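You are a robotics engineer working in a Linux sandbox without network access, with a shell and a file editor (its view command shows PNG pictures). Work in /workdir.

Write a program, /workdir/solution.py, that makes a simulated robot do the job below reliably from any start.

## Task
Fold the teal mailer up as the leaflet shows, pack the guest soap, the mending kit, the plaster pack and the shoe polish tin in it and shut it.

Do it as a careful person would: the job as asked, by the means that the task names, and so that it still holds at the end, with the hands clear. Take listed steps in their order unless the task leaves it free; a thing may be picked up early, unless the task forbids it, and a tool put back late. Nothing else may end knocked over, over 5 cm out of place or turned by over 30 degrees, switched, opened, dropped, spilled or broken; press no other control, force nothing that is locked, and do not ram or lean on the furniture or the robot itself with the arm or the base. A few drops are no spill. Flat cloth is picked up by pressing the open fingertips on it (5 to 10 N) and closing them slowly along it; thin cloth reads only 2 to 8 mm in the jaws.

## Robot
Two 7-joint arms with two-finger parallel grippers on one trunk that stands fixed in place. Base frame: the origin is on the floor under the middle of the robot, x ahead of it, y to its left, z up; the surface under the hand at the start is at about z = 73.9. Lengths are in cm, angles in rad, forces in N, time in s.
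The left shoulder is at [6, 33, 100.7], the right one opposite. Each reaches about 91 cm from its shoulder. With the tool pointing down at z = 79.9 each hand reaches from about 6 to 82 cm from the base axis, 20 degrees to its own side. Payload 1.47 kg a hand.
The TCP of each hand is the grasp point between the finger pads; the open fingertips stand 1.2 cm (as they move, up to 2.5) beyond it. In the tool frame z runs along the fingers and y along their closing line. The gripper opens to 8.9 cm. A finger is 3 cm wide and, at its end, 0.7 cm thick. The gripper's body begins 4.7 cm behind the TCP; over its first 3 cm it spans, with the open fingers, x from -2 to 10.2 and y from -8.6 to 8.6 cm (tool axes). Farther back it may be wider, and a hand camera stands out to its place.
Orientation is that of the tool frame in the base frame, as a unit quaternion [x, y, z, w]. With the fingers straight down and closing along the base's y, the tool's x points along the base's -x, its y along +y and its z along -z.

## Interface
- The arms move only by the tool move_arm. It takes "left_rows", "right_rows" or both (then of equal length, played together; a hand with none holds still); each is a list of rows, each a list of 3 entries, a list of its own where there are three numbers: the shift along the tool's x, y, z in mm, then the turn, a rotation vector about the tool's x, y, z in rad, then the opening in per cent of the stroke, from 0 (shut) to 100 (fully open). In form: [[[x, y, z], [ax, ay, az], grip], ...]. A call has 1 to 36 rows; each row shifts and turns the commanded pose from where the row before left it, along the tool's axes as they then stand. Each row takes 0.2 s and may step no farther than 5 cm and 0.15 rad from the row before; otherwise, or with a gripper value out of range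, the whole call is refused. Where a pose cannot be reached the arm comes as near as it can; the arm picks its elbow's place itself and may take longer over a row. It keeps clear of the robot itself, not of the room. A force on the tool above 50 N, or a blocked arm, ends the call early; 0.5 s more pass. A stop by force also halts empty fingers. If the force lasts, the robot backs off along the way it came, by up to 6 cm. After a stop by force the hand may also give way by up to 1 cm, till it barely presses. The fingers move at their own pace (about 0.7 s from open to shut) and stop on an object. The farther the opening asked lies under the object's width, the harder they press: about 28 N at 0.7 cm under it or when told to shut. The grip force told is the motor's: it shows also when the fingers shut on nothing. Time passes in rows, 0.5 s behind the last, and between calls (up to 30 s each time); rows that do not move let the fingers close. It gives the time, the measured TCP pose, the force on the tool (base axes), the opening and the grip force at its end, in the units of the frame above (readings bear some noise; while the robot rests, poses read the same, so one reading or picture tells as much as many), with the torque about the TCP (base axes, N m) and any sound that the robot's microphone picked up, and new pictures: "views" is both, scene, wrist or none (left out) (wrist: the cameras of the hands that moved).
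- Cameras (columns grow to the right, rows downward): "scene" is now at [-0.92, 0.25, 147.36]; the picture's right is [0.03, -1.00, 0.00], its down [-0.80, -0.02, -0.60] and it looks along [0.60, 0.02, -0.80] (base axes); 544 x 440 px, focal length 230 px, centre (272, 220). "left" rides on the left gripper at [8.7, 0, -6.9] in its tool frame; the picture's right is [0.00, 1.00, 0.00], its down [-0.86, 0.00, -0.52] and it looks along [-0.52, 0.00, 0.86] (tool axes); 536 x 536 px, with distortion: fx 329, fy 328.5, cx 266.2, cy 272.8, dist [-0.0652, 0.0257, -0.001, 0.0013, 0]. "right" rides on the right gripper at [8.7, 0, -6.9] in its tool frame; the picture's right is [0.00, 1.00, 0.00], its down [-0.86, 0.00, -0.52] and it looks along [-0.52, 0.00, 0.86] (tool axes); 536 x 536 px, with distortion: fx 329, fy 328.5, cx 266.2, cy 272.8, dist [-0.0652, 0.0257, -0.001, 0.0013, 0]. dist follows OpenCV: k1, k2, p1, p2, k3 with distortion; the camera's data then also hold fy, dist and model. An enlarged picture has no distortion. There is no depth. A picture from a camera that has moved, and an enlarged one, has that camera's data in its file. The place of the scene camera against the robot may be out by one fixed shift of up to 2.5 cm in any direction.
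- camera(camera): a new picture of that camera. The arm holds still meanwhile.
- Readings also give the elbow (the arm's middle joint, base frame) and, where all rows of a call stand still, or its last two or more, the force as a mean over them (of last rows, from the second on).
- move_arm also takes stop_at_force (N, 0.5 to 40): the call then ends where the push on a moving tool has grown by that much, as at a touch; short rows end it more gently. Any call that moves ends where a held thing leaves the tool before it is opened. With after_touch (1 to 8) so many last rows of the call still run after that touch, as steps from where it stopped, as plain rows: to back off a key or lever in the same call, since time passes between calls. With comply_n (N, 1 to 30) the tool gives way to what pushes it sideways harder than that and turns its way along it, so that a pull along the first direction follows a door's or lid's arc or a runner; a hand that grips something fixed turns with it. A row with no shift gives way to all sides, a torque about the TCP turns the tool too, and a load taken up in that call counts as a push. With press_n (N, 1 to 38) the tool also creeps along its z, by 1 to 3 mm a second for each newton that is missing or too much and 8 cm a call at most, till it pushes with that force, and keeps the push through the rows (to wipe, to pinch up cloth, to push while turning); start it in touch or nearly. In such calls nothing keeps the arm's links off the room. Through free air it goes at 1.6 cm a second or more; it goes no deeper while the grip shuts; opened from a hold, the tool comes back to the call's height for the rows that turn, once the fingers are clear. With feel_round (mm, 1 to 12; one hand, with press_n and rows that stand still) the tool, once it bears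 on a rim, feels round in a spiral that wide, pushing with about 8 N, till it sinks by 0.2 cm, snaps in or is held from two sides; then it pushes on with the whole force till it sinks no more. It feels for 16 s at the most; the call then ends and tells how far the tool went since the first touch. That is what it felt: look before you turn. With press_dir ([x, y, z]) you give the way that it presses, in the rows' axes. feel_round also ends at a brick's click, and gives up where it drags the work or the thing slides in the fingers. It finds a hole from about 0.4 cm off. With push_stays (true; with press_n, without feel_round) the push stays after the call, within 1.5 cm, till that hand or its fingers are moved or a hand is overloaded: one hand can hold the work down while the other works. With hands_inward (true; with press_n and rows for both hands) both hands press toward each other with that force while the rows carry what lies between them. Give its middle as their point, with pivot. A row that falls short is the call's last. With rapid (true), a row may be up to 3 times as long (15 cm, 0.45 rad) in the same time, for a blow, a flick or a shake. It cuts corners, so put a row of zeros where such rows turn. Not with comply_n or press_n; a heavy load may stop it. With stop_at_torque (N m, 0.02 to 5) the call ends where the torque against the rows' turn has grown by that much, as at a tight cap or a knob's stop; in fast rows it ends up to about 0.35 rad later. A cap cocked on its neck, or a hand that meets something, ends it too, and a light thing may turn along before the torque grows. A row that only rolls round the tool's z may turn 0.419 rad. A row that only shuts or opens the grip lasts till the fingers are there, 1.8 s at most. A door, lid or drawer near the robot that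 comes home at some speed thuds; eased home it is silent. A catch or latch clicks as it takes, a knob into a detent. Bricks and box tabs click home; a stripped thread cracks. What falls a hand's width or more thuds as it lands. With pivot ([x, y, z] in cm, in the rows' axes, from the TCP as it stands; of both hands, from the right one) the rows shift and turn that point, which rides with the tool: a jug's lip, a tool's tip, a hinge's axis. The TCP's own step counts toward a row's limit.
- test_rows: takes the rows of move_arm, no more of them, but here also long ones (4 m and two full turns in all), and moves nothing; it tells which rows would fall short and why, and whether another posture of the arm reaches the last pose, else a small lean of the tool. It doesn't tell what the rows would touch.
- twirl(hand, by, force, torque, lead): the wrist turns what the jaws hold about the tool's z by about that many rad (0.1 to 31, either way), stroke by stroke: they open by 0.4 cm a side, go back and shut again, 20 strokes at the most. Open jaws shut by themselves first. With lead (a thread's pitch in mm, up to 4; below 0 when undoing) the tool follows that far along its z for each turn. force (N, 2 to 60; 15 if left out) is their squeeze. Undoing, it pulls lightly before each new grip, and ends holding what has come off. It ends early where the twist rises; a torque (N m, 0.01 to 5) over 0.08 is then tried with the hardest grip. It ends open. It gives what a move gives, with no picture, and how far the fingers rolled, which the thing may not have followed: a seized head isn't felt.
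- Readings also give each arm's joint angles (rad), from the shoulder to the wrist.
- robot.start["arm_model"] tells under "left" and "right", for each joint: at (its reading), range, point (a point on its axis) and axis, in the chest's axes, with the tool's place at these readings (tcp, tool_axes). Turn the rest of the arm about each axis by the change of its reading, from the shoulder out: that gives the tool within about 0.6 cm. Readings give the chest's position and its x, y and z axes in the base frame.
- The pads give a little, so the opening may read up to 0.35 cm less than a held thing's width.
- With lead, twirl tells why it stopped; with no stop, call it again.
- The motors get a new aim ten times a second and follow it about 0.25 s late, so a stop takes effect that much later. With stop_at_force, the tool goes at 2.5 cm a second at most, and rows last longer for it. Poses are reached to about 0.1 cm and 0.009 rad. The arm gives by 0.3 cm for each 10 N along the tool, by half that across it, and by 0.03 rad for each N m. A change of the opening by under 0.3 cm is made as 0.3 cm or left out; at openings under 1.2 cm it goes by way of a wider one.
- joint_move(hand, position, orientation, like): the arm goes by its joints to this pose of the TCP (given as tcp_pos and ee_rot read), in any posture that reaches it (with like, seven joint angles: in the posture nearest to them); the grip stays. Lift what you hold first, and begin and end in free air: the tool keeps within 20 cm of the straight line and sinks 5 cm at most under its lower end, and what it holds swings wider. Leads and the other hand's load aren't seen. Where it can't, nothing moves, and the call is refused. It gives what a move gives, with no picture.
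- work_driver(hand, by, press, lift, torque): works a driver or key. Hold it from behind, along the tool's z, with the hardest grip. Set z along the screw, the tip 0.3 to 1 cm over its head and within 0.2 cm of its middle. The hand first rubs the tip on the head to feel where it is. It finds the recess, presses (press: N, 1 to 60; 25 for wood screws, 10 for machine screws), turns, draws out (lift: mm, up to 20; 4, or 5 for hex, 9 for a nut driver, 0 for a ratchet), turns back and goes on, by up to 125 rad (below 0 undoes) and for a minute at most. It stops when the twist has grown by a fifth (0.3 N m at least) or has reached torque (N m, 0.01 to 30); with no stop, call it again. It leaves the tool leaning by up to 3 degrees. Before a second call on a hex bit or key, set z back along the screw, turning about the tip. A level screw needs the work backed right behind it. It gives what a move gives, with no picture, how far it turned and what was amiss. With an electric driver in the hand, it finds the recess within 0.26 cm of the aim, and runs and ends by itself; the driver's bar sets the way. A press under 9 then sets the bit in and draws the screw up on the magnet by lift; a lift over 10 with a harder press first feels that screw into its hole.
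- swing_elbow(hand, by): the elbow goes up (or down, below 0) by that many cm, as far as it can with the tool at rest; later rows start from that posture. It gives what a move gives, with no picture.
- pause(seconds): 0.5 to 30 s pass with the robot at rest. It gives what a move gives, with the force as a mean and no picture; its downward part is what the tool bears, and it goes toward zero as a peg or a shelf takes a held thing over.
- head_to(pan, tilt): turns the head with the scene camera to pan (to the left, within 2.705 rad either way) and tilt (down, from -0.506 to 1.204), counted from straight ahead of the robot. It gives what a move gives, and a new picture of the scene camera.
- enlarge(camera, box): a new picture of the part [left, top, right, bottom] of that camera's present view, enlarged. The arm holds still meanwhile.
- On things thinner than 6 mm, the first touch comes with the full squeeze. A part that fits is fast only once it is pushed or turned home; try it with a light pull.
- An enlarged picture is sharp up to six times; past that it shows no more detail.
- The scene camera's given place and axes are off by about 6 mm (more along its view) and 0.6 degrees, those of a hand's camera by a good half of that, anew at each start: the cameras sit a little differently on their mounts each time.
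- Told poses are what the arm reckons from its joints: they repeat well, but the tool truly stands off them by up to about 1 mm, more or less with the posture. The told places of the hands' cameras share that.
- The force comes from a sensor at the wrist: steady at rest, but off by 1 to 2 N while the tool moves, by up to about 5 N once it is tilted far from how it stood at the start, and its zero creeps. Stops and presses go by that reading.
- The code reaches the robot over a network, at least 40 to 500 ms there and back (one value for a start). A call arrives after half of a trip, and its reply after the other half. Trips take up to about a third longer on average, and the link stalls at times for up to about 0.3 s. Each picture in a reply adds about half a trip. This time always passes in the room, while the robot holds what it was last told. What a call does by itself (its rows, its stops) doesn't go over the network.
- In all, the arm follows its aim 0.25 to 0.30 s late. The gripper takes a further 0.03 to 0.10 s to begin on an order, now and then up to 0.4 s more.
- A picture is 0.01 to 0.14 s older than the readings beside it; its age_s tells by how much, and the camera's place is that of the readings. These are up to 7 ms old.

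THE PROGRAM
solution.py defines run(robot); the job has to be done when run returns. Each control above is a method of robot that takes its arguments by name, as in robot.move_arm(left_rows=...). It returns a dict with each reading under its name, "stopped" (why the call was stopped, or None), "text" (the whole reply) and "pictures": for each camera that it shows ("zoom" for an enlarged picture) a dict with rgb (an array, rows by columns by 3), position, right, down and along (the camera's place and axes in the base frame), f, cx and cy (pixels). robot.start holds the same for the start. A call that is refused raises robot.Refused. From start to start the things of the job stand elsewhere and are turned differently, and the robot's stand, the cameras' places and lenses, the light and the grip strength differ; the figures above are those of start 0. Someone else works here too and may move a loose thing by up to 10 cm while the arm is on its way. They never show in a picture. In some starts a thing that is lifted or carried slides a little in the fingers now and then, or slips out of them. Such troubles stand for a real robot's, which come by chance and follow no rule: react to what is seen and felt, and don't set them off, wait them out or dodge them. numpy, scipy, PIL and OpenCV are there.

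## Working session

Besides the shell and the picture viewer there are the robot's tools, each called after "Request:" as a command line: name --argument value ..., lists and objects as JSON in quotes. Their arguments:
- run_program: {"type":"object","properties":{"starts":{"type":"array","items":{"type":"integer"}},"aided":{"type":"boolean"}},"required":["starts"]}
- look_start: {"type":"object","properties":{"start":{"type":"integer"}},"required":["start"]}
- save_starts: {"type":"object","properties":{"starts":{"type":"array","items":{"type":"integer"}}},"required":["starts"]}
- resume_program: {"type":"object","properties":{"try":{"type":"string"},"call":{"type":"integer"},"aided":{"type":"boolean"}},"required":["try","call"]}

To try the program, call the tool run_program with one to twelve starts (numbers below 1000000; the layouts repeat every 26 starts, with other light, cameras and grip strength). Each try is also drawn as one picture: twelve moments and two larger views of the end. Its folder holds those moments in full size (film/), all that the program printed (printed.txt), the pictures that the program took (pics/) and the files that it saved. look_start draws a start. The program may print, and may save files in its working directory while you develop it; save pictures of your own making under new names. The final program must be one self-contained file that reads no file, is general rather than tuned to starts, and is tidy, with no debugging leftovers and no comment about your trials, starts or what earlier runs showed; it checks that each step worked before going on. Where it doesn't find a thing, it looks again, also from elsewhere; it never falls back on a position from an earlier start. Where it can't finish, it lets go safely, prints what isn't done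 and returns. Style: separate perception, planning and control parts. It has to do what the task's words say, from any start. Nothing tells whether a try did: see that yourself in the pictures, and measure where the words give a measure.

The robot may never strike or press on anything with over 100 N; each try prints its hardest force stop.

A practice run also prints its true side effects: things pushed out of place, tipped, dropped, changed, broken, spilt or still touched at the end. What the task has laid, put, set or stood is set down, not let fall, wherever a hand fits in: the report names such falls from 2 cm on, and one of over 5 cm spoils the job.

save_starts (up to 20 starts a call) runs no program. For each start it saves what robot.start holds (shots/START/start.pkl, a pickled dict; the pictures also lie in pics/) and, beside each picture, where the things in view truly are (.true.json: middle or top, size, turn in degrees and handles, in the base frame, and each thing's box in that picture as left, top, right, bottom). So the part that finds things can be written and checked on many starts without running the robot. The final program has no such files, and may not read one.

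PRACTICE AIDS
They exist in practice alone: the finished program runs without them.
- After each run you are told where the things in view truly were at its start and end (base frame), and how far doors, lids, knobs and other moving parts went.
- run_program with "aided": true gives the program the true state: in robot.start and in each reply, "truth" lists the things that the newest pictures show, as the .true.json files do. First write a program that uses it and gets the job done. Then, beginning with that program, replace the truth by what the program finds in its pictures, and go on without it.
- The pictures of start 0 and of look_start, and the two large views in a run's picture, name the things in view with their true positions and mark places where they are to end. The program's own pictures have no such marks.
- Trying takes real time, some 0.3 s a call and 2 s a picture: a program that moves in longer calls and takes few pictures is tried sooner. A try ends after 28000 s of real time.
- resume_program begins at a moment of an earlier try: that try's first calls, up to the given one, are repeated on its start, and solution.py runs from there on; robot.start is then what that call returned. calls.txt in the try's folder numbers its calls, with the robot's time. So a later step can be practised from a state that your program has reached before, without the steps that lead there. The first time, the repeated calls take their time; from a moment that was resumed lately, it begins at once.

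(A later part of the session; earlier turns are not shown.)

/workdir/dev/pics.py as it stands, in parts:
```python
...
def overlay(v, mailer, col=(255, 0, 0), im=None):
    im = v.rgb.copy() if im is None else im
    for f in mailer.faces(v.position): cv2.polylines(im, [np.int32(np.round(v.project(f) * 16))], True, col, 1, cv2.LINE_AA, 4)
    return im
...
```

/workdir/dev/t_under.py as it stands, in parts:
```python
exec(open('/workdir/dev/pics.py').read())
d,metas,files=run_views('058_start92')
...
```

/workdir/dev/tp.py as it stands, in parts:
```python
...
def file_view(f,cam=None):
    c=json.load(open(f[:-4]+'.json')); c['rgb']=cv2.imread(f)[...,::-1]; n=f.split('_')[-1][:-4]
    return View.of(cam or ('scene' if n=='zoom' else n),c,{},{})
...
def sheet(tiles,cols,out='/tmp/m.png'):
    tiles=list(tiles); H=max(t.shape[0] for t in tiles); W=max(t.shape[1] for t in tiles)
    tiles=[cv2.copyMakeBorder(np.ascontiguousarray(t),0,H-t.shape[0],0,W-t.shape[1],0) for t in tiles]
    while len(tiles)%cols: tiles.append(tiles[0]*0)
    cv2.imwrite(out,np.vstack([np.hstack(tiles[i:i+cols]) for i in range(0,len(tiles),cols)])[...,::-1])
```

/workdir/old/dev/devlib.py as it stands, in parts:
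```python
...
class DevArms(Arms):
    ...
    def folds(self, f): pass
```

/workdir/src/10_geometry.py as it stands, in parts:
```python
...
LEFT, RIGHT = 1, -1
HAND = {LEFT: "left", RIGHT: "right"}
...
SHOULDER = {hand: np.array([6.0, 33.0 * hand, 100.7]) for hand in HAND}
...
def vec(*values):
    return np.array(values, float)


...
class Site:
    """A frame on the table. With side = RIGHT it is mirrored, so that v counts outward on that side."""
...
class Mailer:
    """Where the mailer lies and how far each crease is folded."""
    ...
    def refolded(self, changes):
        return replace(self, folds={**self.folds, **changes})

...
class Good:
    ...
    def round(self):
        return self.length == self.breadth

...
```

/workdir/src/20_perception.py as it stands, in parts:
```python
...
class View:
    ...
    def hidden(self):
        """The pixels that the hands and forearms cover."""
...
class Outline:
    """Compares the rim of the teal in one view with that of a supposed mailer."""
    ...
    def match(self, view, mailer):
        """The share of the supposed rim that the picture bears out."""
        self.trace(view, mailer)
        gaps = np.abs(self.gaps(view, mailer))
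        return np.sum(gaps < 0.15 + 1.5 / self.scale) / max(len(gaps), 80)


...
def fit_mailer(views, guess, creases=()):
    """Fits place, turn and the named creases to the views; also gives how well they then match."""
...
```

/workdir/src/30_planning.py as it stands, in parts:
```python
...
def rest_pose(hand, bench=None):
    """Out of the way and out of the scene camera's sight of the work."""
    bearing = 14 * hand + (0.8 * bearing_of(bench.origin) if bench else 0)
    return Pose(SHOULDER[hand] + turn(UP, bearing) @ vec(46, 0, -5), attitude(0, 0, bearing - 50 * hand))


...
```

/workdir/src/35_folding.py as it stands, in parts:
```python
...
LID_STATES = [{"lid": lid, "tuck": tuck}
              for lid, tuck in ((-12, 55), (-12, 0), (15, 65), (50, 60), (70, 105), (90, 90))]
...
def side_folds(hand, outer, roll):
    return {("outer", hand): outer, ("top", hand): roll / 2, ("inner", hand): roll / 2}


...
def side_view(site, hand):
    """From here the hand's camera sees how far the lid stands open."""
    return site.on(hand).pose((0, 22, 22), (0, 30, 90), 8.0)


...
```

Request:
run_program --starts '[111,112,113,114,116,118,119,121,122,123]'

```text
start 111: the program ran to its end; ended at 771 s after 330 calls; force stops 0; side effects: none; picture: runs/059_start111/film.png
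truly, at the start (base frame, cm): teal mailer middle [50.7, -9.6, 74.1], turned -90.0 degrees; guest soap middle [47.6, 25.0, 74.8], turned 42.0 degrees; teal mailer inside top [51.1, -9.6, 74.2], turned -90.0 degrees; mending kit middle [58.0, 16.9, 74.8], turned 170.0 degrees; plaster pack middle [48.4, -39.7, 74.8], turned -169.0 degrees; shoe polish tin middle [61.1, -34.3, 74.8], turned 23.0 degrees; teal mailer left inner wall middle [50.7, 9.8, 74.1], turned to 0.0 degrees (shut 90.0, open 0.0); teal mailer left wall top middle [50.7, 6.4, 74.1], turned to 0.0 degrees (shut 90.0, open 0.0); teal mailer right inner wall middle [50.6, -29.0, 74.1], turned to 0.0 degrees (shut 90.0, open 0.0); teal mailer left outer wall middle [50.7, 3.0, 74.1], turned to -0.0 degrees (shut 90.0, open 0.0); teal mailer right wall top middle [50.6, -25.6, 74.1], turned to 0.0 degrees (shut 90.0, open 0.0); teal mailer left back ear middle [59.0, 2.0, 74.1], turned to 0.0 degrees (shut 90.0, open 0.0); teal mailer right outer wall middle [50.6, -22.3, 74.1], turned to -0.0 degrees (shut 90.0, open 0.0); teal mailer right front ear middle [42.3, -21.2, 74.1], turned to -0.0 degrees (shut 90.0, open 0.0); teal mailer left front ear middle [42.4, 2.0, 74.1], turned to -0.0 degrees (shut 90.0, open 0.0); teal mailer left lid wing middle [67.5, 1.0, 74.1], turned to 0.0 degrees (shut 90.0, open 0.0)
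truly, at the end (base frame, cm): teal mailer middle [52.0, -0.2, 74.1], turned -93.0 degrees; mending kit middle [50.1, 3.9, 75.1], turned 87.0 degrees; teal mailer right wall top middle [51.6, -9.4, 80.2], turned to 92.8 degrees (shut 90.0, open 0.0); teal mailer left wall top middle [52.5, 9.1, 80.2], turned to 88.3 degrees (shut 90.0, open 0.0); teal mailer right outer wall middle [51.6, -9.7, 77.1], turned to 89.6 degrees (shut 90.0, open 0.0); teal mailer left outer wall middle [52.5, 9.4, 77.1], turned to 89.5 degrees (shut 90.0, open 0.0); teal mailer right inner wall middle [51.6, -9.0, 77.1], turned to 86.5 degrees (shut 90.0, open 0.0); teal mailer right lid wing middle [51.7, -8.5, 77.7], turned to 91.6 degrees (shut 90.0, open 0.0); teal mailer left inner wall middle [52.5, 8.7, 77.2], turned to 91.0 degrees (shut 90.0, open 0.0); teal mailer left lid wing middle [52.6, 8.2, 77.7], turned to 91.3 degrees (shut 90.0, open 0.0)
truly, parts that move: teal mailer left inner wall turns from 90 (shut) to 0 (open) degrees: 0 at the start, 0 to 108.1 on the way, 91 at the end; teal mailer left wall top turns from 90 (shut) to 0 (open) degrees: 0 at the start, 0 to 98.5 on the way, 88.3 at the end; teal mailer right inner wall turns from 90 (shut) to 0 (open) degrees: 0 at the start, 0 to 107.8 on the way, 86.5 at the end; teal mailer left outer wall turns from 90 (shut) to 0 (open) degrees: -0 at the start, -0 to 90.4 on the way, 89.5 at the end; teal mailer right wall top turns from 90 (shut) to 0 (open) degrees: 0 at the start, 0 to 98.4 on the way, 92.8 at the end; teal mailer left back ear turns from 90 (shut) to 0 (open) degrees: 0 at the start, -1.1 to 164.1 on the way, 89.5 at the end; teal mailer right outer wall turns from 90 (shut) to 0 (open) degrees: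 -0 at the start, -0 to 90.4 on the way, 89.6 at the end; teal mailer right front ear turns from 90 (shut) to 0 (open) degrees: -0 at the start, -27.6 to 172 on the way, 89.5 at the end
The mailer is folded, packed and shut.

start 112: the program ran to its end; ended at 740 s after 331 calls; force stops 0; side effects: none; picture: runs/059_start112/film.png
truly, at the start (base frame, cm): teal mailer middle [43.4, 10.9, 74.5], turned -81.0 degrees; guest soap middle [56.5, 38.1, 75.3], turned 114.0 degrees; teal mailer inside top [43.7, 11.0, 74.7], turned -81.0 degrees; mending kit middle [64.5, 49.6, 75.2], turned 153.0 degrees; plaster pack middle [57.8, -6.3, 75.2], turned -96.0 degrees; shoe polish tin middle [52.4, -21.8, 75.2], turned 168.0 degrees; teal mailer right inner wall middle [46.4, -8.2, 74.5], turned to 0.0 degrees (shut 90.0, open 0.0); teal mailer right wall top middle [45.9, -4.9, 74.5], turned to 0.0 degrees (shut 90.0, open 0.0); teal mailer right outer wall middle [45.4, -1.6, 74.5], turned to -0.0 degrees (shut 90.0, open 0.0); teal mailer left inner wall middle [40.3, 30.0, 74.5], turned to 0.0 degrees (shut 90.0, open 0.0); teal mailer right front ear middle [37.0, -1.9, 74.5], turned to -0.0 degrees (shut 90.0, open 0.0); teal mailer right back ear middle [53.4, 0.8, 74.5], turned to 0.0 degrees (shut 90.0, open 0.0); teal mailer left wall top middle [40.8, 26.8, 74.5], turned to 0.0 degrees (shut 90.0, open 0.0); teal mailer left back ear middle [49.7, 23.7, 74.5], turned to 0.0 degrees (shut 90.0, open 0.0); teal mailer left outer wall middle [41.3, 23.4, 74.5], turned to -0.0 degrees (shut 90.0, open 0.0); teal mailer left lid wing middle [58.2, 24.2, 74.5], turned to 0.0 degrees (shut 90.0, open 0.0)
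truly, at the end (base frame, cm): mending kit middle [46.7, 4.0, 75.5], turned 88.0 degrees; teal mailer right wall top middle [48.3, -9.4, 80.6], turned to 92.8 degrees (shut 90.0, open 0.0); teal mailer left wall top middle [48.7, 9.2, 80.6], turned to 91.8 degrees (shut 90.0, open 0.0); teal mailer right outer wall middle [48.3, -9.7, 77.6], turned to 89.6 degrees (shut 90.0, open 0.0); teal mailer left outer wall middle [48.8, 9.5, 77.6], turned to 89.6 degrees (shut 90.0, open 0.0); teal mailer right inner wall middle [48.3, -9.0, 77.6], turned to 86.5 degrees (shut 90.0, open 0.0); teal mailer right lid wing middle [48.4, -8.5, 78.2], turned to 90.6 degrees (shut 90.0, open 0.0); teal mailer left inner wall middle [48.7, 8.8, 77.6], turned to 87.6 degrees (shut 90.0, open 0.0); teal mailer left lid wing middle [48.8, 8.3, 78.2], turned to 90.7 degrees (shut 90.0, open 0.0)
truly, parts that move: teal mailer right inner wall turns from 90 (shut) to 0 (open) degrees: 0 at the start, 0 to 107.9 on the way, 86.5 at the end; teal mailer right wall top turns from 90 (shut) to 0 (open) degrees: 0 at the start, 0 to 98.1 on the way, 92.8 at the end; teal mailer right outer wall turns from 90 (shut) to 0 (open) degrees: -0 at the start, -0 to 90.4 on the way, 89.6 at the end; teal mailer left inner wall turns from 90 (shut) to 0 (open) degrees: 0 at the start, 0 to 109.6 on the way, 87.6 at the end; teal mailer right front ear turns from 90 (shut) to 0 (open) degrees: -0 at the start, -27.5 to 172 on the way, 89.5 at the end; teal mailer right back ear turns from 90 (shut) to 0 (open) degrees: 0 at the start, -1.1 to 157.1 on the way, 89.5 at the end; teal mailer left wall top turns from 90 (shut) to 0 (open) degrees: 0 at the start, 0 to 94.9 on the way, 91.8 at the end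; teal mailer left back ear turns from 90 (shut) to 0 (open) degrees: 0 at the start, -1.1 to 167.1 on the way, 89.5 at the end
The mailer is folded, packed and shut.

start 113: the program ran to its end; ended at 782 s after 369 calls; force stops 0; side effects: none; picture: runs/059_start113/film.png
truly, at the start (base frame, cm): teal mailer middle [53.8, 9.4, 74.2], turned -66.0 degrees; guest soap middle [48.5, 36.7, 74.9], turned -168.0 degrees; teal mailer inside top [54.2, 9.6, 74.3], turned -66.0 degrees; mending kit middle [74.2, 42.5, 74.9], turned 118.0 degrees; plaster pack middle [70.6, -16.1, 74.9], turned -16.0 degrees; shoe polish tin middle [58.9, -17.8, 74.9], turned 169.0 degrees; teal mailer right front ear middle [51.0, -4.6, 74.2], turned to -0.0 degrees (shut 90.0, open 0.0); teal mailer left inner wall middle [45.9, 27.0, 74.2], turned to 0.0 degrees (shut 90.0, open 0.0); teal mailer left front ear middle [41.5, 16.6, 74.2], turned to -0.0 degrees (shut 90.0, open 0.0); teal mailer left wall top middle [47.2, 24.0, 74.2], turned to 0.0 degrees (shut 90.0, open 0.0); teal mailer left outer wall middle [48.6, 20.9, 74.2], turned to -0.0 degrees (shut 90.0, open 0.0); teal mailer right wall top middle [60.4, -5.2, 74.2], turned to 0.0 degrees (shut 90.0, open 0.0); teal mailer right outer wall middle [59.0, -2.1, 74.2], turned to -0.0 degrees (shut 90.0, open 0.0); teal mailer right inner wall middle [61.8, -8.3, 74.2], turned to 0.0 degrees (shut 90.0, open 0.0); teal mailer front wall middle [46.1, 5.9, 74.2], turned to 0.0 degrees (shut 90.0, open 0.0); teal mailer left back ear middle [56.6, 23.4, 74.2], turned to 0.0 degrees (shut 90.0, open 0.0)
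truly, at the end (base frame, cm): teal mailer middle [52.1, 0.0, 74.2], turned -91.0 degrees; mending kit middle [50.2, 4.0, 75.2], turned 88.0 degrees; teal mailer left wall top middle [52.3, 9.3, 80.3], turned to 91.9 degrees (shut 90.0, open 0.0); teal mailer right wall top middle [51.9, -9.3, 80.3], turned to 92.1 degrees (shut 90.0, open 0.0); teal mailer left outer wall middle [52.3, 9.6, 77.3], turned to 89.6 degrees (shut 90.0, open 0.0); teal mailer right outer wall middle [51.9, -9.6, 77.3], turned to 89.6 degrees (shut 90.0, open 0.0); teal mailer left inner wall middle [52.3, 8.9, 77.3], turned to 87.4 degrees (shut 90.0, open 0.0); teal mailer right inner wall middle [51.9, -8.9, 77.3], turned to 87.2 degrees (shut 90.0, open 0.0); teal mailer left lid wing middle [52.4, 8.4, 77.8], turned to 91.3 degrees (shut 90.0, open 0.0); teal mailer right lid wing middle [52.1, -8.4, 77.8], turned to 90.8 degrees (shut 90.0, open 0.0)
truly, parts that move: teal mailer right front ear turns from 90 (shut) to 0 (open) degrees: -0 at the start, -27.1 to 172 on the way, 89.5 at the end; teal mailer left inner wall turns from 90 (shut) to 0 (open) degrees: 0 at the start, 0 to 109.4 on the way, 87.4 at the end; teal mailer left front ear turns from 90 (shut) to 0 (open) degrees: -0 at the start, -27.1 to 171.8 on the way, 89.5 at the end; teal mailer left wall top turns from 90 (shut) to 0 (open) degrees: 0 at the start, 0 to 97.7 on the way, 91.9 at the end; teal mailer left outer wall turns from 90 (shut) to 0 (open) degrees: -0 at the start, -0 to 90.4 on the way, 89.6 at the end; teal mailer right wall top turns from 90 (shut) to 0 (open) degrees: 0 at the start, 0 to 98.1 on the way, 92.1 at the end; teal mailer right outer wall turns from 90 (shut) to 0 (open) degrees: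 -0 at the start, -0 to 90.4 on the way, 89.6 at the end; teal mailer right inner wall turns from 90 (shut) to 0 (open) degrees: 0 at the start, 0 to 107.9 on the way, 87.2 at the end
Setback: stopped in row 10 (right hand): the held thing left the tool; the commanded pose is now the measured one
Setback: stopped in row 20 (left hand): the held thing left the tool; the commanded pose is now the measured one
The mailer is folded, packed and shut.

start 114: the program ran to its end; ended at 829 s after 323 calls; force stops 0; side effects: none; picture: runs/059_start114/film.png
truly, at the start (base frame, cm): teal mailer middle [49.5, -8.6, 74.1], turned -107.0 degrees; guest soap middle [57.7, 30.6, 74.8], turned 98.0 degrees; teal mailer inside top [49.9, -8.7, 74.2], turned -107.0 degrees; mending kit middle [71.8, 25.8, 74.8], turned -139.0 degrees; plaster pack middle [45.6, -37.4, 74.8], turned -53.0 degrees; shoe polish tin middle [54.2, -45.2, 74.8], turned 38.0 degrees; teal mailer left front ear middle [45.0, 5.0, 74.1], turned to -0.0 degrees (shut 90.0, open 0.0); teal mailer left wall top middle [54.3, 6.7, 74.1], turned to 0.0 degrees (shut 90.0, open 0.0); teal mailer left inner wall middle [55.2, 9.9, 74.1], turned to 0.0 degrees (shut 90.0, open 0.0); teal mailer left outer wall middle [53.3, 3.5, 74.1], turned to -0.0 degrees (shut 90.0, open 0.0); teal mailer right inner wall middle [43.8, -27.1, 74.1], turned to 0.0 degrees (shut 90.0, open 0.0); teal mailer right wall top middle [44.8, -23.9, 74.1], turned to 0.0 degrees (shut 90.0, open 0.0); teal mailer right back ear middle [54.0, -22.1, 74.1], turned to 0.0 degrees (shut 90.0, open 0.0); teal mailer right outer wall middle [45.8, -20.7, 74.1], turned to -0.0 degrees (shut 90.0, open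 0.0); teal mailer front wall middle [41.5, -6.1, 74.1], turned to 0.0 degrees (shut 90.0, open 0.0); teal mailer right lid wing middle [62.4, -23.7, 74.1], turned to 0.0 degrees (shut 90.0, open 0.0)
truly, at the end (base frame, cm): teal mailer middle [50.4, 0.0, 74.1], turned -91.0 degrees; mending kit middle [48.1, 3.9, 75.1], turned 89.0 degrees; teal mailer right wall top middle [50.3, -9.3, 80.2], turned to 92.8 degrees (shut 90.0, open 0.0); teal mailer left wall top middle [50.6, 9.2, 80.2], turned to 92.3 degrees (shut 90.0, open 0.0); teal mailer right outer wall middle [50.3, -9.6, 77.2], turned to 89.6 degrees (shut 90.0, open 0.0); teal mailer left outer wall middle [50.6, 9.6, 77.2], turned to 89.6 degrees (shut 90.0, open 0.0); teal mailer right inner wall middle [50.3, -8.9, 77.2], turned to 86.5 degrees (shut 90.0, open 0.0); teal mailer left inner wall middle [50.6, 8.9, 77.2], turned to 87.0 degrees (shut 90.0, open 0.0); teal mailer right lid wing middle [50.4, -8.4, 77.7], turned to 92.0 degrees (shut 90.0, open 0.0); teal mailer left lid wing middle [50.7, 8.3, 77.7], turned to 92.3 degrees (shut 90.0, open 0.0)
truly, parts that move: teal mailer left front ear turns from 90 (shut) to 0 (open) degrees: -0 at the start, -27.5 to 172 on the way, 89.5 at the end; teal mailer left wall top turns from 90 (shut) to 0 (open) degrees: 0 at the start, 0 to 98.2 on the way, 92.3 at the end; teal mailer left inner wall turns from 90 (shut) to 0 (open) degrees: 0 at the start, 0 to 108.9 on the way, 87 at the end; teal mailer left outer wall turns from 90 (shut) to 0 (open) degrees: -0 at the start, -0 to 90.4 on the way, 89.6 at the end; teal mailer right inner wall turns from 90 (shut) to 0 (open) degrees: 0 at the start, 0 to 108.6 on the way, 86.5 at the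 end; teal mailer right wall top turns from 90 (shut) to 0 (open) degrees: 0 at the start, 0 to 98.2 on the way, 92.8 at the end; teal mailer right back ear turns from 90 (shut) to 0 (open) degrees: 0 at the start, -1.1 to 158.9 on the way, 89.5 at the end; teal mailer right outer wall turns from 90 (shut) to 0 (open) degrees: -0 at the start, -0 to 90.4 on the way, 89.6 at the end
The mailer is folded, packed and shut.

start 116: the program ran to its end; ended at 802 s after 337 calls; force stops 0; side effects: none; picture: runs/059_start116/film.png
truly, at the start (base frame, cm): teal mailer middle [58.1, 2.8, 73.5], turned -101.0 degrees; guest soap middle [50.7, 27.0, 74.3], turned -25.0 degrees; teal mailer inside top [58.5, 2.7, 73.7], turned -101.0 degrees; mending kit middle [63.1, 29.6, 74.2], turned 6.0 degrees; plaster pack middle [75.3, -42.8, 74.2], turned -57.0 degrees; shoe polish tin middle [71.5, -27.2, 74.2], turned 129.0 degrees; teal mailer left front ear middle [52.2, 15.8, 73.5], turned to -0.0 degrees (shut 90.0, open 0.0); teal mailer front wall middle [49.8, 4.4, 73.5], turned to 0.0 degrees (shut 90.0, open 0.0); teal mailer left outer wall middle [60.5, 15.2, 73.5], turned to -0.0 degrees (shut 90.0, open 0.0); teal mailer left wall top middle [61.2, 18.5, 73.5], turned to 0.0 degrees (shut 90.0, open 0.0); teal mailer left inner wall middle [61.9, 21.8, 73.5], turned to 0.0 degrees (shut 90.0, open 0.0); teal mailer left back ear middle [68.5, 12.5, 73.5], turned to 0.0 degrees (shut 90.0, open 0.0); teal mailer right front ear middle [47.7, -7.0, 73.5], turned to -0.0 degrees (shut 90.0, open 0.0)
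truly, at the end (base frame, cm): teal mailer middle [51.7, 0.2, 73.5], turned -90.0 degrees; guest soap middle [54.2, 4.6, 74.6], turned -90.0 degrees; teal mailer inside top [52.1, 0.2, 73.7], turned -90.0 degrees; mending kit middle [49.5, 4.1, 74.5], turned -90.0 degrees; plaster pack middle [54.6, -3.6, 74.5], turned 90.0 degrees; shoe polish tin middle [49.6, -4.1, 74.5], turned 144.0 degrees; teal mailer left lid wing middle [55.9, 8.6, 85.2], turned to 91.6 degrees (shut 90.0, open 0.0); teal mailer right lid wing middle [56.0, -8.2, 85.2], turned to 91.9 degrees (shut 90.0, open 0.0); teal mailer left wall top middle [51.7, 9.5, 79.6], turned to 90.7 degrees (shut 90.0, open 0.0); teal mailer right wall top middle [51.7, -9.1, 79.6], turned to 92.8 degrees (shut 90.0, open 0.0); teal mailer left outer wall middle [51.7, 9.8, 76.6], turned to 89.5 degrees (shut 90.0, open 0.0); teal mailer right outer wall middle [51.7, -9.4, 76.6], turned to 89.6 degrees (shut 90.0, open 0.0); teal mailer left inner wall middle [51.7, 9.1, 76.6], turned to 88.6 degrees (shut 90.0, open 0.0); teal mailer right inner wall middle [51.7, -8.7, 76.6], turned to 86.6 degrees (shut 90.0, open 0.0); teal mailer tuck flap middle [57.3, 0.2, 91.8], turned to 55.3 degrees (shut 90.0, open 0.0)
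truly, parts that move: teal mailer left front ear turns from 90 (shut) to 0 (open) degrees: -0 at the start, -25.9 to 172 on the way, 89.5 at the end; teal mailer front wall turns from 90 (shut) to 0 (open) degrees: 0 at the start, 0 to 146.5 on the way, 90 at the end; teal mailer left outer wall turns from 90 (shut) to 0 (open) degrees: -0 at the start, -0 to 90.5 on the way, 89.5 at the end; teal mailer left wall top turns from 90 (shut) to 0 (open) degrees: 0 at the start, 0 to 97.1 on the way, 90.7 at the end; teal mailer left inner wall turns from 90 (shut) to 0 (open) degrees: 0 at the start, 0 to 108.7 on the way, 88.6 at the end; teal mailer left back ear turns from 90 (shut) to 0 (open) degrees: 0 at the start, -1 to 164.7 on the way, 89.5 at the end; teal mailer right front ear turns from 90 (shut) to 0 (open) degrees: -0 at the start, -25.9 to 172 on the way, 89.5 at the end; teal mailer right inner wall turns from 90 (shut) to 0 (open) degrees: 0 at the start, 0 to 108.8 on the way, 86.6 at the end
Setback: stopped in row 17 (right hand): the held thing left the tool; the commanded pose is now the measured one
The mailer is folded, packed and shut.

start 118: the program ran to its end; ended at 721 s after 326 calls; force stops 0; side effects: none; picture: runs/059_start118/film.png
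truly, at the start (base frame, cm): teal mailer middle [54.3, 11.4, 73.9], turned -110.0 degrees; guest soap middle [73.2, 31.2, 74.6], turned 35.0 degrees; teal mailer inside top [54.7, 11.3, 74.0], turned -110.0 degrees; mending kit middle [54.6, 44.6, 74.6], turned 15.0 degrees; plaster pack middle [52.2, -26.8, 74.6], turned 42.0 degrees; shoe polish tin middle [60.2, -14.2, 74.6], turned -165.0 degrees; teal mailer right inner wall middle [47.6, -6.7, 73.9], turned to 0.0 degrees (shut 90.0, open 0.0); teal mailer right wall top middle [48.7, -3.6, 73.9], turned to 0.0 degrees (shut 90.0, open 0.0); teal mailer right outer wall middle [49.9, -0.4, 73.9], turned to -0.0 degrees (shut 90.0, open 0.0); teal mailer left front ear middle [50.5, 25.2, 73.9], turned to -0.0 degrees (shut 90.0, open 0.0); teal mailer right front ear middle [42.5, 3.4, 73.9], turned to -0.0 degrees (shut 90.0, open 0.0); teal mailer right back ear middle [58.0, -2.4, 73.9], turned to 0.0 degrees (shut 90.0, open 0.0); teal mailer left wall top middle [59.8, 26.5, 73.9], turned to 0.0 degrees (shut 90.0, open 0.0); teal mailer left inner wall middle [61.0, 29.6, 73.9], turned to 0.0 degrees (shut 90.0, open 0.0); teal mailer left outer wall middle [58.7, 23.3, 73.9], turned to -0.0 degrees (shut 90.0, open 0.0); teal mailer front wall middle [46.4, 14.3, 73.9], turned to 0.0 degrees (shut 90.0, open 0.0)
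truly, at the end (base frame, cm): teal mailer middle [50.5, 0.0, 73.9], turned -89.0 degrees; mending kit middle [48.4, 4.1, 74.9], turned -90.0 degrees; teal mailer right wall top middle [50.6, -9.3, 80.0], turned to 91.2 degrees (shut 90.0, open 0.0); teal mailer left wall top middle [50.4, 9.3, 80.0], turned to 92.0 degrees (shut 90.0, open 0.0); teal mailer right outer wall middle [50.7, -9.6, 77.0], turned to 89.6 degrees (shut 90.0, open 0.0); teal mailer left outer wall middle [50.4, 9.6, 77.0], turned to 89.6 degrees (shut 90.0, open 0.0); teal mailer right inner wall middle [50.6, -8.9, 77.0], turned to 88.1 degrees (shut 90.0, open 0.0); teal mailer left inner wall middle [50.4, 8.9, 77.0], turned to 87.3 degrees (shut 90.0, open 0.0); teal mailer right lid wing middle [50.7, -8.4, 77.5], turned to 90.5 degrees (shut 90.0, open 0.0); teal mailer left lid wing middle [50.5, 8.4, 77.5], turned to 90.6 degrees (shut 90.0, open 0.0)
truly, parts that move: teal mailer right inner wall turns from 90 (shut) to 0 (open) degrees: 0 at the start, 0 to 108.1 on the way, 88.1 at the end; teal mailer right wall top turns from 90 (shut) to 0 (open) degrees: 0 at the start, 0 to 98.1 on the way, 91.2 at the end; teal mailer right outer wall turns from 90 (shut) to 0 (open) degrees: -0 at the start, -0 to 90.5 on the way, 89.6 at the end; teal mailer left front ear turns from 90 (shut) to 0 (open) degrees: -0 at the start, -26.7 to 172 on the way, 89.5 at the end; teal mailer right front ear turns from 90 (shut) to 0 (open) degrees: -0 at the start, -26.7 to 172 on the way, 89.5 at the end; teal mailer right back ear turns from 90 (shut) to 0 (open) degrees: 0 at the start, -1 to 156 on the way, 89.5 at the end; teal mailer left wall top turns from 90 (shut) to 0 (open) degrees: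 0 at the start, 0 to 97.6 on the way, 92 at the end; teal mailer left inner wall turns from 90 (shut) to 0 (open) degrees: 0 at the start, 0 to 109.5 on the way, 87.3 at the end
The mailer is folded, packed and shut.

start 119: the program ran to its end; ended at 800 s after 340 calls; force stops 0; side effects: none; picture: runs/059_start119/film.png
truly, at the start (base frame, cm): teal mailer middle [55.6, -8.4, 74.0], turned -112.0 degrees; guest soap middle [54.0, 42.5, 74.8], turned 113.0 degrees; teal mailer inside top [55.9, -8.6, 74.2], turned -112.0 degrees; mending kit middle [63.3, 21.0, 74.7], turned -107.0 degrees; plaster pack middle [76.0, -41.8, 74.7], turned -41.0 degrees; shoe polish tin middle [81.6, -32.3, 74.7], turned 69.0 degrees; teal mailer right back ear middle [59.0, -22.3, 74.0], turned to 0.0 degrees (shut 90.0, open 0.0); teal mailer right lid wing middle [67.3, -24.5, 74.0], turned to 0.0 degrees (shut 90.0, open 0.0); teal mailer right outer wall middle [50.9, -20.2, 74.0], turned to -0.0 degrees (shut 90.0, open 0.0); teal mailer right wall top middle [49.7, -23.3, 74.0], turned to 0.0 degrees (shut 90.0, open 0.0); teal mailer right inner wall middle [48.5, -26.4, 74.0], turned to 0.0 degrees (shut 90.0, open 0.0); teal mailer back wall middle [63.5, -11.5, 74.0], turned to -0.0 degrees (shut 90.0, open 0.0); teal mailer lid middle [71.2, -14.6, 74.0], turned to -0.0 degrees (shut 90.0, open 0.0); teal mailer tuck flap middle [78.5, -17.5, 74.0], turned to -0.0 degrees (shut 90.0, open 0.0); teal mailer right front ear middle [43.6, -16.2, 74.0], turned to -0.0 degrees (shut 90.0, open 0.0); teal mailer front wall middle [47.7, -5.3, 74.0], turned to 0.0 degrees (shut 90.0, open 0.0)
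truly, at the end (base frame, cm): teal mailer middle [52.5, -0.4, 74.0], turned -91.0 degrees; mending kit middle [50.6, 3.7, 75.0], turned 89.0 degrees; teal mailer right wall top middle [52.3, -9.7, 80.1], turned to 92.8 degrees (shut 90.0, open 0.0); teal mailer left wall top middle [52.7, 8.9, 80.1], turned to 92.2 degrees (shut 90.0, open 0.0); teal mailer right outer wall middle [52.3, -10.0, 77.1], turned to 89.6 degrees (shut 90.0, open 0.0); teal mailer right inner wall middle [52.4, -9.3, 77.1], turned to 86.5 degrees (shut 90.0, open 0.0); teal mailer right lid wing middle [52.5, -8.8, 77.7], turned to 91.2 degrees (shut 90.0, open 0.0); teal mailer left outer wall middle [52.7, 9.2, 77.1], turned to 89.6 degrees (shut 90.0, open 0.0); teal mailer left inner wall middle [52.7, 8.5, 77.1], turned to 87.1 degrees (shut 90.0, open 0.0); teal mailer left lid wing middle [52.8, 8.0, 77.7], turned to 91.3 degrees (shut 90.0, open 0.0)
truly, parts that move: teal mailer right back ear turns from 90 (shut) to 0 (open) degrees: 0 at the start, -1 to 160.9 on the way, 89.5 at the end; teal mailer right lid wing turns from 90 (shut) to 0 (open) degrees: 0 at the start, -5.4 to 172 on the way, 91.2 at the end; teal mailer right outer wall turns from 90 (shut) to 0 (open) degrees: -0 at the start, -0 to 90.4 on the way, 89.6 at the end; teal mailer right wall top turns from 90 (shut) to 0 (open) degrees: 0 at the start, 0 to 98.3 on the way, 92.8 at the end; teal mailer right inner wall turns from 90 (shut) to 0 (open) degrees: 0 at the start, 0 to 109.3 on the way, 86.5 at the end; teal mailer back wall turns from 90 (shut) to 0 (open) degrees: -0 at the start, -0.4 to 91.3 on the way, 91 at the end; teal mailer lid turns from 90 (shut) to 0 (open) degrees: -0 at the start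, -27.7 to 91.5 on the way, 91.5 at the end; teal mailer tuck flap turns from 90 (shut) to 0 (open) degrees: -0 at the start, -0 to 112.8 on the way, 88.1 at the end
The mailer is folded, packed and shut.

start 121: the program ran to its end; ended at 762 s after 343 calls; force stops 0; side effects: none; picture: runs/059_start121/film.png
truly, at the start (base frame, cm): teal mailer middle [54.8, 12.8, 73.7], turned -74.0 degrees; guest soap middle [74.5, 49.1, 74.5], turned -60.0 degrees; teal mailer inside top [55.2, 12.9, 73.9], turned -74.0 degrees; mending kit middle [76.8, 34.5, 74.4], turned 6.0 degrees; plaster pack middle [56.7, -29.0, 74.4], turned 56.0 degrees; shoe polish tin middle [70.9, -5.8, 74.4], turned -158.0 degrees; teal mailer right front ear middle [50.1, -0.7, 73.7], turned to -0.0 degrees (shut 90.0, open 0.0); teal mailer right inner wall middle [60.2, -5.8, 73.7], turned to 0.0 degrees (shut 90.0, open 0.0); teal mailer right wall top middle [59.3, -2.6, 73.7], turned to 0.0 degrees (shut 90.0, open 0.0); teal mailer right outer wall middle [58.3, 0.7, 73.7], turned to -0.0 degrees (shut 90.0, open 0.0); teal mailer front wall middle [46.7, 10.4, 73.7], turned to 0.0 degrees (shut 90.0, open 0.0); teal mailer left front ear middle [43.5, 21.6, 73.7], turned to -0.0 degrees (shut 90.0, open 0.0); teal mailer right back ear middle [66.0, 4.0, 73.7], turned to 0.0 degrees (shut 90.0, open 0.0); teal mailer left wall top middle [50.3, 28.2, 73.7], turned to 0.0 degrees (shut 90.0, open 0.0); teal mailer left inner wall middle [49.4, 31.4, 73.7], turned to 0.0 degrees (shut 90.0, open 0.0); teal mailer left outer wall middle [51.2, 24.9, 73.7], turned to -0.0 degrees (shut 90.0, open 0.0)
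truly, at the end (base frame, cm): teal mailer middle [51.8, -0.1, 73.7], turned -90.0 degrees; mending kit middle [50.0, 3.8, 74.7], turned -90.0 degrees; teal mailer right wall top middle [51.8, -9.4, 79.8], turned to 92.8 degrees (shut 90.0, open 0.0); teal mailer left wall top middle [51.8, 9.2, 79.8], turned to 91.9 degrees (shut 90.0, open 0.0); teal mailer right outer wall middle [51.8, -9.7, 76.8], turned to 89.6 degrees (shut 90.0, open 0.0); teal mailer left outer wall middle [51.8, 9.5, 76.8], turned to 89.6 degrees (shut 90.0, open 0.0); teal mailer right inner wall middle [51.8, -9.0, 76.8], turned to 86.5 degrees (shut 90.0, open 0.0); teal mailer right lid wing middle [51.9, -8.5, 77.3], turned to 90.8 degrees (shut 90.0, open 0.0); teal mailer left inner wall middle [51.8, 8.8, 76.8], turned to 87.4 degrees (shut 90.0, open 0.0); teal mailer left lid wing middle [51.9, 8.3, 77.3], turned to 90.9 degrees (shut 90.0, open 0.0)
truly, parts that move: teal mailer right front ear turns from 90 (shut) to 0 (open) degrees: -0 at the start, -27.8 to 169.8 on the way, 89.5 at the end; teal mailer right inner wall turns from 90 (shut) to 0 (open) degrees: 0 at the start, 0 to 107.7 on the way, 86.5 at the end; teal mailer right wall top turns from 90 (shut) to 0 (open) degrees: 0 at the start, 0 to 98.1 on the way, 92.8 at the end; teal mailer right outer wall turns from 90 (shut) to 0 (open) degrees: -0 at the start, -0 to 90.4 on the way, 89.6 at the end; teal mailer front wall turns from 90 (shut) to 0 (open) degrees: 0 at the start, 0 to 147.2 on the way, 89.3 at the end; teal mailer left front ear turns from 90 (shut) to 0 (open) degrees: -0 at the start, -27.8 to 172 on the way, 89.5 at the end; teal mailer right back ear turns from 90 (shut) to 0 (open) degrees: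 0 at the start, -1 to 161.8 on the way, 89.5 at the end; teal mailer left wall top turns from 90 (shut) to 0 (open) degrees: 0 at the start, 0 to 97.6 on the way, 91.9 at the end
The mailer is folded, packed and shut.

start 122: the program ran to its end; ended at 746 s after 314 calls; force stops 0; side effects: none; picture: runs/059_start122/film.png
truly, at the start (base frame, cm): teal mailer middle [54.2, -5.6, 74.8], turned -116.0 degrees; guest soap middle [56.2, 36.0, 75.6], turned 21.0 degrees; teal mailer inside top [54.6, -5.7, 75.0], turned -116.0 degrees; mending kit middle [78.5, 28.9, 75.5], turned 5.0 degrees; plaster pack middle [51.1, -38.4, 75.5], turned -60.0 degrees; shoe polish tin middle [41.1, -30.9, 75.5], turned 72.0 degrees; teal mailer left front ear middle [51.8, 8.5, 74.8], turned to -0.0 degrees (shut 90.0, open 0.0); teal mailer front wall middle [46.6, -1.9, 74.8], turned to 0.0 degrees (shut 90.0, open 0.0); teal mailer left outer wall middle [59.7, 5.8, 74.8], turned to -0.0 degrees (shut 90.0, open 0.0); teal mailer left wall top middle [61.2, 8.9, 74.8], turned to 0.0 degrees (shut 90.0, open 0.0); teal mailer left inner wall middle [62.7, 11.9, 74.8], turned to 0.0 degrees (shut 90.0, open 0.0); teal mailer right inner wall middle [45.8, -23.0, 74.8], turned to 0.0 degrees (shut 90.0, open 0.0); teal mailer left back ear middle [66.8, 1.3, 74.8], turned to 0.0 degrees (shut 90.0, open 0.0); teal mailer right front ear middle [41.7, -12.4, 74.8], turned to -0.0 degrees (shut 90.0, open 0.0); teal mailer right wall top middle [47.2, -20.0, 74.8], turned to 0.0 degrees (shut 90.0, open 0.0); teal mailer right outer wall middle [48.7, -16.9, 74.8], turned to -0.0 degrees (shut 90.0, open 0.0)
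truly, at the end (base frame, cm): teal mailer middle [52.0, 0.3, 74.8], turned -93.0 degrees; mending kit middle [49.9, 4.4, 75.8], turned -93.0 degrees; teal mailer left wall top middle [52.4, 9.6, 80.9], turned to 91.8 degrees (shut 90.0, open 0.0); teal mailer right wall top middle [51.6, -8.9, 80.9], turned to 91.4 degrees (shut 90.0, open 0.0); teal mailer left outer wall middle [52.5, 9.9, 77.9], turned to 89.6 degrees (shut 90.0, open 0.0); teal mailer right outer wall middle [51.5, -9.3, 77.9], turned to 89.6 degrees (shut 90.0, open 0.0); teal mailer left inner wall middle [52.4, 9.2, 77.9], turned to 87.6 degrees (shut 90.0, open 0.0); teal mailer left lid wing middle [52.5, 8.7, 78.5], turned to 91.6 degrees (shut 90.0, open 0.0); teal mailer right inner wall middle [51.6, -8.6, 77.9], turned to 87.9 degrees (shut 90.0, open 0.0); teal mailer right lid wing middle [51.7, -8.1, 78.5], turned to 91.1 degrees (shut 90.0, open 0.0)
truly, parts that move: teal mailer left front ear turns from 90 (shut) to 0 (open) degrees: -0 at the start, -26.5 to 167.6 on the way, 89.5 at the end; teal mailer front wall turns from 90 (shut) to 0 (open) degrees: 0 at the start, 0 to 146.7 on the way, 89.3 at the end; teal mailer left outer wall turns from 90 (shut) to 0 (open) degrees: -0 at the start, -0 to 90.4 on the way, 89.6 at the end; teal mailer left wall top turns from 90 (shut) to 0 (open) degrees: 0 at the start, 0 to 98 on the way, 91.8 at the end; teal mailer left inner wall turns from 90 (shut) to 0 (open) degrees: 0 at the start, 0 to 108.3 on the way, 87.6 at the end; teal mailer right inner wall turns from 90 (shut) to 0 (open) degrees: 0 at the start, 0 to 108.4 on the way, 87.9 at the end; teal mailer left back ear turns from 90 (shut) to 0 (open) degrees: 0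 at the start, -1 to 166.3 on the way, 89.5 at the end; teal mailer right front ear turns from 90 (shut) to 0 (open) degrees: -0 at the start, -26.5 to 172 on the way, 89.5 at the end
The mailer is folded, packed and shut.

start 123: the program ran to its end; ended at 825 s after 328 calls; force stops 0; side effects: none; picture: runs/059_start123/film.png
truly, at the start (base frame, cm): teal mailer middle [55.2, 1.6, 75.1], turned -110.0 degrees; guest soap middle [43.5, 32.1, 75.8], turned -151.0 degrees; teal mailer inside top [55.6, 1.4, 75.2], turned -110.0 degrees; mending kit middle [57.3, 33.4, 75.8], turned -10.0 degrees; plaster pack middle [80.4, -27.0, 75.8], turned 58.0 degrees; shoe polish tin middle [49.8, -34.6, 75.8], turned -72.0 degrees; teal mailer left front ear middle [51.4, 15.3, 75.1], turned to -0.0 degrees (shut 90.0, open 0.0); teal mailer front wall middle [47.3, 4.5, 75.1], turned to 0.0 degrees (shut 90.0, open 0.0); teal mailer left outer wall middle [59.6, 13.4, 75.1], turned to -0.0 degrees (shut 90.0, open 0.0); teal mailer left wall top middle [60.8, 16.6, 75.1], turned to 0.0 degrees (shut 90.0, open 0.0); teal mailer right inner wall middle [48.6, -16.6, 75.1], turned to 0.0 degrees (shut 90.0, open 0.0); teal mailer right wall top middle [49.7, -13.5, 75.1], turned to 0.0 degrees (shut 90.0, open 0.0); teal mailer left inner wall middle [61.9, 19.7, 75.1], turned to 0.0 degrees (shut 90.0, open 0.0); teal mailer right outer wall middle [50.9, -10.3, 75.1], turned to -0.0 degrees (shut 90.0, open 0.0); teal mailer right front ear middle [43.4, -6.5, 75.1], turned to -0.0 degrees (shut 90.0, open 0.0); teal mailer right back ear middle [59.0, -12.2, 75.1], turned to 0.0 degrees (shut 90.0, open 0.0)
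truly, at the end (base frame, cm): mending kit middle [49.7, 3.9, 76.1], turned -92.0 degrees; teal mailer right wall top middle [51.7, -9.4, 81.2], turned to 92.9 degrees (shut 90.0, open 0.0); teal mailer left wall top middle [52.0, 9.1, 81.2], turned to 91.8 degrees (shut 90.0, open 0.0); teal mailer right outer wall middle [51.7, -9.8, 78.2], turned to 89.6 degrees (shut 90.0, open 0.0); teal mailer left outer wall middle [52.0, 9.4, 78.2], turned to 89.6 degrees (shut 90.0, open 0.0); teal mailer right inner wall middle [51.7, -9.1, 78.2], turned to 86.5 degrees (shut 90.0, open 0.0); teal mailer right lid wing middle [51.8, -8.6, 78.7], turned to 91.7 degrees (shut 90.0, open 0.0); teal mailer left inner wall middle [52.0, 8.7, 78.2], turned to 87.5 degrees (shut 90.0, open 0.0); teal mailer left lid wing middle [52.1, 8.2, 78.7], turned to 91.9 degrees (shut 90.0, open 0.0)
truly, parts that move: teal mailer left front ear turns from 90 (shut) to 0 (open) degrees: -0 at the start, -28.8 to 172 on the way, 89.5 at the end; teal mailer front wall turns from 90 (shut) to 0 (open) degrees: 0 at the start, 0 to 147.8 on the way, 89.3 at the end; teal mailer left outer wall turns from 90 (shut) to 0 (open) degrees: -0 at the start, -0 to 90.6 on the way, 89.6 at the end; teal mailer left wall top turns from 90 (shut) to 0 (open) degrees: 0 at the start, 0 to 96.2 on the way, 91.8 at the end; teal mailer right inner wall turns from 90 (shut) to 0 (open) degrees: 0 at the start, 0 to 107.9 on the way, 86.5 at the end; teal mailer right wall top turns from 90 (shut) to 0 (open) degrees: 0 at the start, 0 to 98.4 on the way, 92.9 at the end; teal mailer left inner wall turns from 90 (shut) to 0 (open) degrees: 0 at the start, 0 to 109.3 on the way, 87.5 at the end; teal mailer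 right outer wall turns from 90 (shut) to 0 (open) degrees: -0 at the start, -0 to 90.4 on the way, 89.6 at the end
The mailer is folded, packed and shut.
```

```bash
cd /workdir; python3 dev/ends.py 059; tail -22 runs/059_start116/calls.txt | cut -c1-150; ls runs/059_start116/pics | tail -16; cat dev/ends.py; cat dev/tp.py
```

```text
316 749.6 s move_arm
317 750.8 s move_arm
318 753.8 s move_arm
319 755.3 s move_arm
320 760.7 s move_arm
321 763.0 s joint_move
322 768.6 s move_arm
323 768.9 s enlarge
324 769.4 s camera
325 771.5 s camera
326 772.1 s enlarge
327 776.2 s move_arm
328 776.5 s enlarge
329 784.4 s move_arm
330 787.0 s move_arm
331 789.8 s move_arm
332 790.1 s enlarge
333 790.5 s camera
334 792.5 s camera
335 793.0 s enlarge
336 801.5 s move_arm
337 801.8 s enlarge
372_scene.json
372_scene.png
373_zoom.json
373_zoom.png
375_zoom.json
375_zoom.png
379_zoom.json
379_zoom.png
380_right.json
380_right.png
381_scene.json
381_scene.png
382_zoom.json
382_zoom.png
384_zoom.json
384_zoom.png
"""montage of close-ups before and after shutting: dev/ends.py RUN"""
import sys,glob,os
from PIL import Image, ImageDraw
runs=sorted(glob.glob(f'/workdir/runs/{sys.argv[1]}_start*'))
tiles=[]
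for r in runs:
    fs=sorted(glob.glob(r+'/pics/*.png'),key=lambda f:int(os.path.basename(f).split('_')[0]))
    wr=[i for i,f in enumerate(fs) if 'zoom' not in f and 'scene' not in f]
    before=[f for f in fs[:wr[-3]] if 'zoom' in f][-1]; after=[f for f in fs if 'zoom' in f][-1]
    t=Image.new('RGB',(260,420))
    for k,f in enumerate((before,after)):
        im=Image.open(f).convert('RGB'); w,h=im.size
        t.paste(im.crop((int(w*.25),int(h*.3),int(w*.75),int(h*.8))).resize((260,210)),(0,210*k))
    ImageDraw.Draw(t).text((3,3),r.split('start')[-1],fill='red'); tiles.append(t)
n=6 if len(tiles)>10 else 5
m=Image.new('RGB',(260*n,420*((len(tiles)+n-1)//n)))
for i,t in enumerate(tiles): m.paste(t,(260*(i%n),420*(i//n)))
m.save('/tmp/m.png')
import sys,glob,json,pickle,time
for f in sorted(glob.glob('/workdir/src/[123]*.py')): exec(open(f).read())
np.set_printoptions(precision=2, suppress=True, linewidth=200)
def things(s):
    T={}
    for f in glob.glob(f'/workdir/shots/{s}/pics/*.true.json'):
        for t in json.load(open(f))['things']: T[t['name']]=t
    return T
def start_view(s,cam='scene'): return View.of(cam,pickle.load(open(f'/workdir/shots/{s}/start.pkl','rb'))['pictures'][cam],{},{})
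def file_view(f,cam=None):
    c=json.load(open(f[:-4]+'.json')); c['rgb']=cv2.imread(f)[...,::-1]; n=f.split('_')[-1][:-4]
    return View.of(cam or ('scene' if n=='zoom' else n),c,{},{})
STARTS=sorted(int(d.split('/')[-1]) for d in glob.glob('/workdir/shots/*'))
def sheet(tiles,cols,out='/tmp/m.png'):
    tiles=list(tiles); H=max(t.shape[0] for t in tiles); W=max(t.shape[1] for t in tiles)
    tiles=[cv2.copyMakeBorder(np.ascontiguousarray(t),0,H-t.shape[0],0,W-t.shape[1],0) for t in tiles]
    while len(tiles)%cols: tiles.append(tiles[0]*0)
    cv2.imwrite(out,np.vstack([np.hstack(tiles[i:i+cols]) for i in range(0,len(tiles),cols)])[...,::-1])
```

View /tmp/m.png

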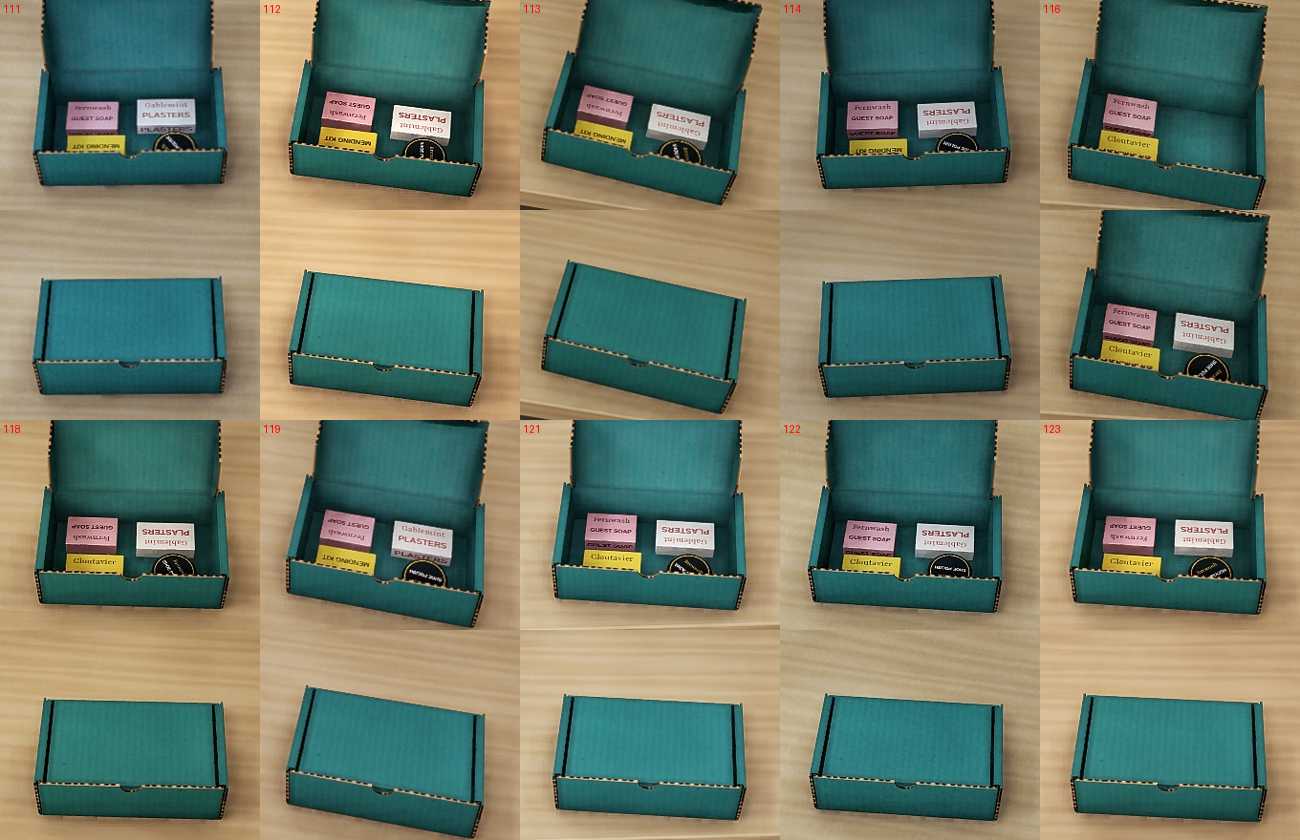

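```bash
cd /workdir && ls runs/059_start116/pics | grep png | tail -12 | tr '\n' ' '; cat > dev/t_lid.py <<'E'
exec(open('/workdir/dev/pics.py').read())
d='/workdir/runs/059_start116/pics/'
site=Site(vec(51.7,0.2,73.35),0.0)
F={'front':90,'back':90,'lid':-13,'tuck':55,**side_folds(LEFT,90,180),**side_folds(RIGHT,90,180),**{(n,h):88 for n in('wing','front ear','back ear') for h in HAND}}
M=Mailer(site,F); bench=Site(vec(52,0,73.35),0)
hands={RIGHT:side_view(site,RIGHT),LEFT:rest_pose(LEFT,bench)}; el={h:SHOULDER[h]+(10,10*h,25) for h in HAND}
fs=sorted(glob.glob(d+'*.png'))[-10:]
V=[replace(file_view(f),hands=hands,elbows=el) for f in fs[:2]]
for st in LID_STATES:
    m,k=fit_mailer(V,M.refolded(st),tuple(st)); print(st,round(k,2),m.site.origin-site.origin,round(m.site.yaw),round(m.folds['lid']),round(m.folds['tuck']),[round(Outline(v,m).match(v,m),2) for v in V])
T=[]
for v in V:
    im=overlay(v,M); k=v.hidden(); im[k]=im[k]*.8+np.uint8([50,50,0]); T.append(im)
T.append(np.dstack([Outline(V[1],M).teal*np.uint8(255)]*3))
sheet(T,3)
E
python3 dev/t_lid.py
```

```text
355_right.png 359_zoom.png 370_zoom.png 371_right.png 372_scene.png 373_zoom.png 375_zoom.png 379_zoom.png 380_right.png 381_scene.png 382_zoom.png 384_zoom.png {'lid': -12, 'tuck': 55} 0.61 [-0.08 -0.04  0.  ] 1 -11 110 [np.float64(0.59), np.float64(0.62)]
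{'lid': -12, 'tuck': 0} 0.62 [-0.04 -0.06  0.  ] 0 -11 110 [np.float64(0.52), np.float64(0.65)]
{'lid': 15, 'tuck': 65} 0.63 [-0.2  -0.02  0.  ] 1 -13 110 [np.float64(0.64), np.float64(0.6)]
{'lid': 50, 'tuck': 60} 0.51 [-0.21 -0.    0.  ] 2 85 60 [np.float64(0.56), np.float64(0.34)]
{'lid': 70, 'tuck': 105} 0.62 [ 0.01 -0.05  0.  ] 0 90 75 [np.float64(0.68), np.float64(0.46)]
{'lid': 90, 'tuck': 90} 0.64 [-0.24  0.02  0.  ] 2 90 90 [np.float64(0.71), np.float64(0.43)]
```

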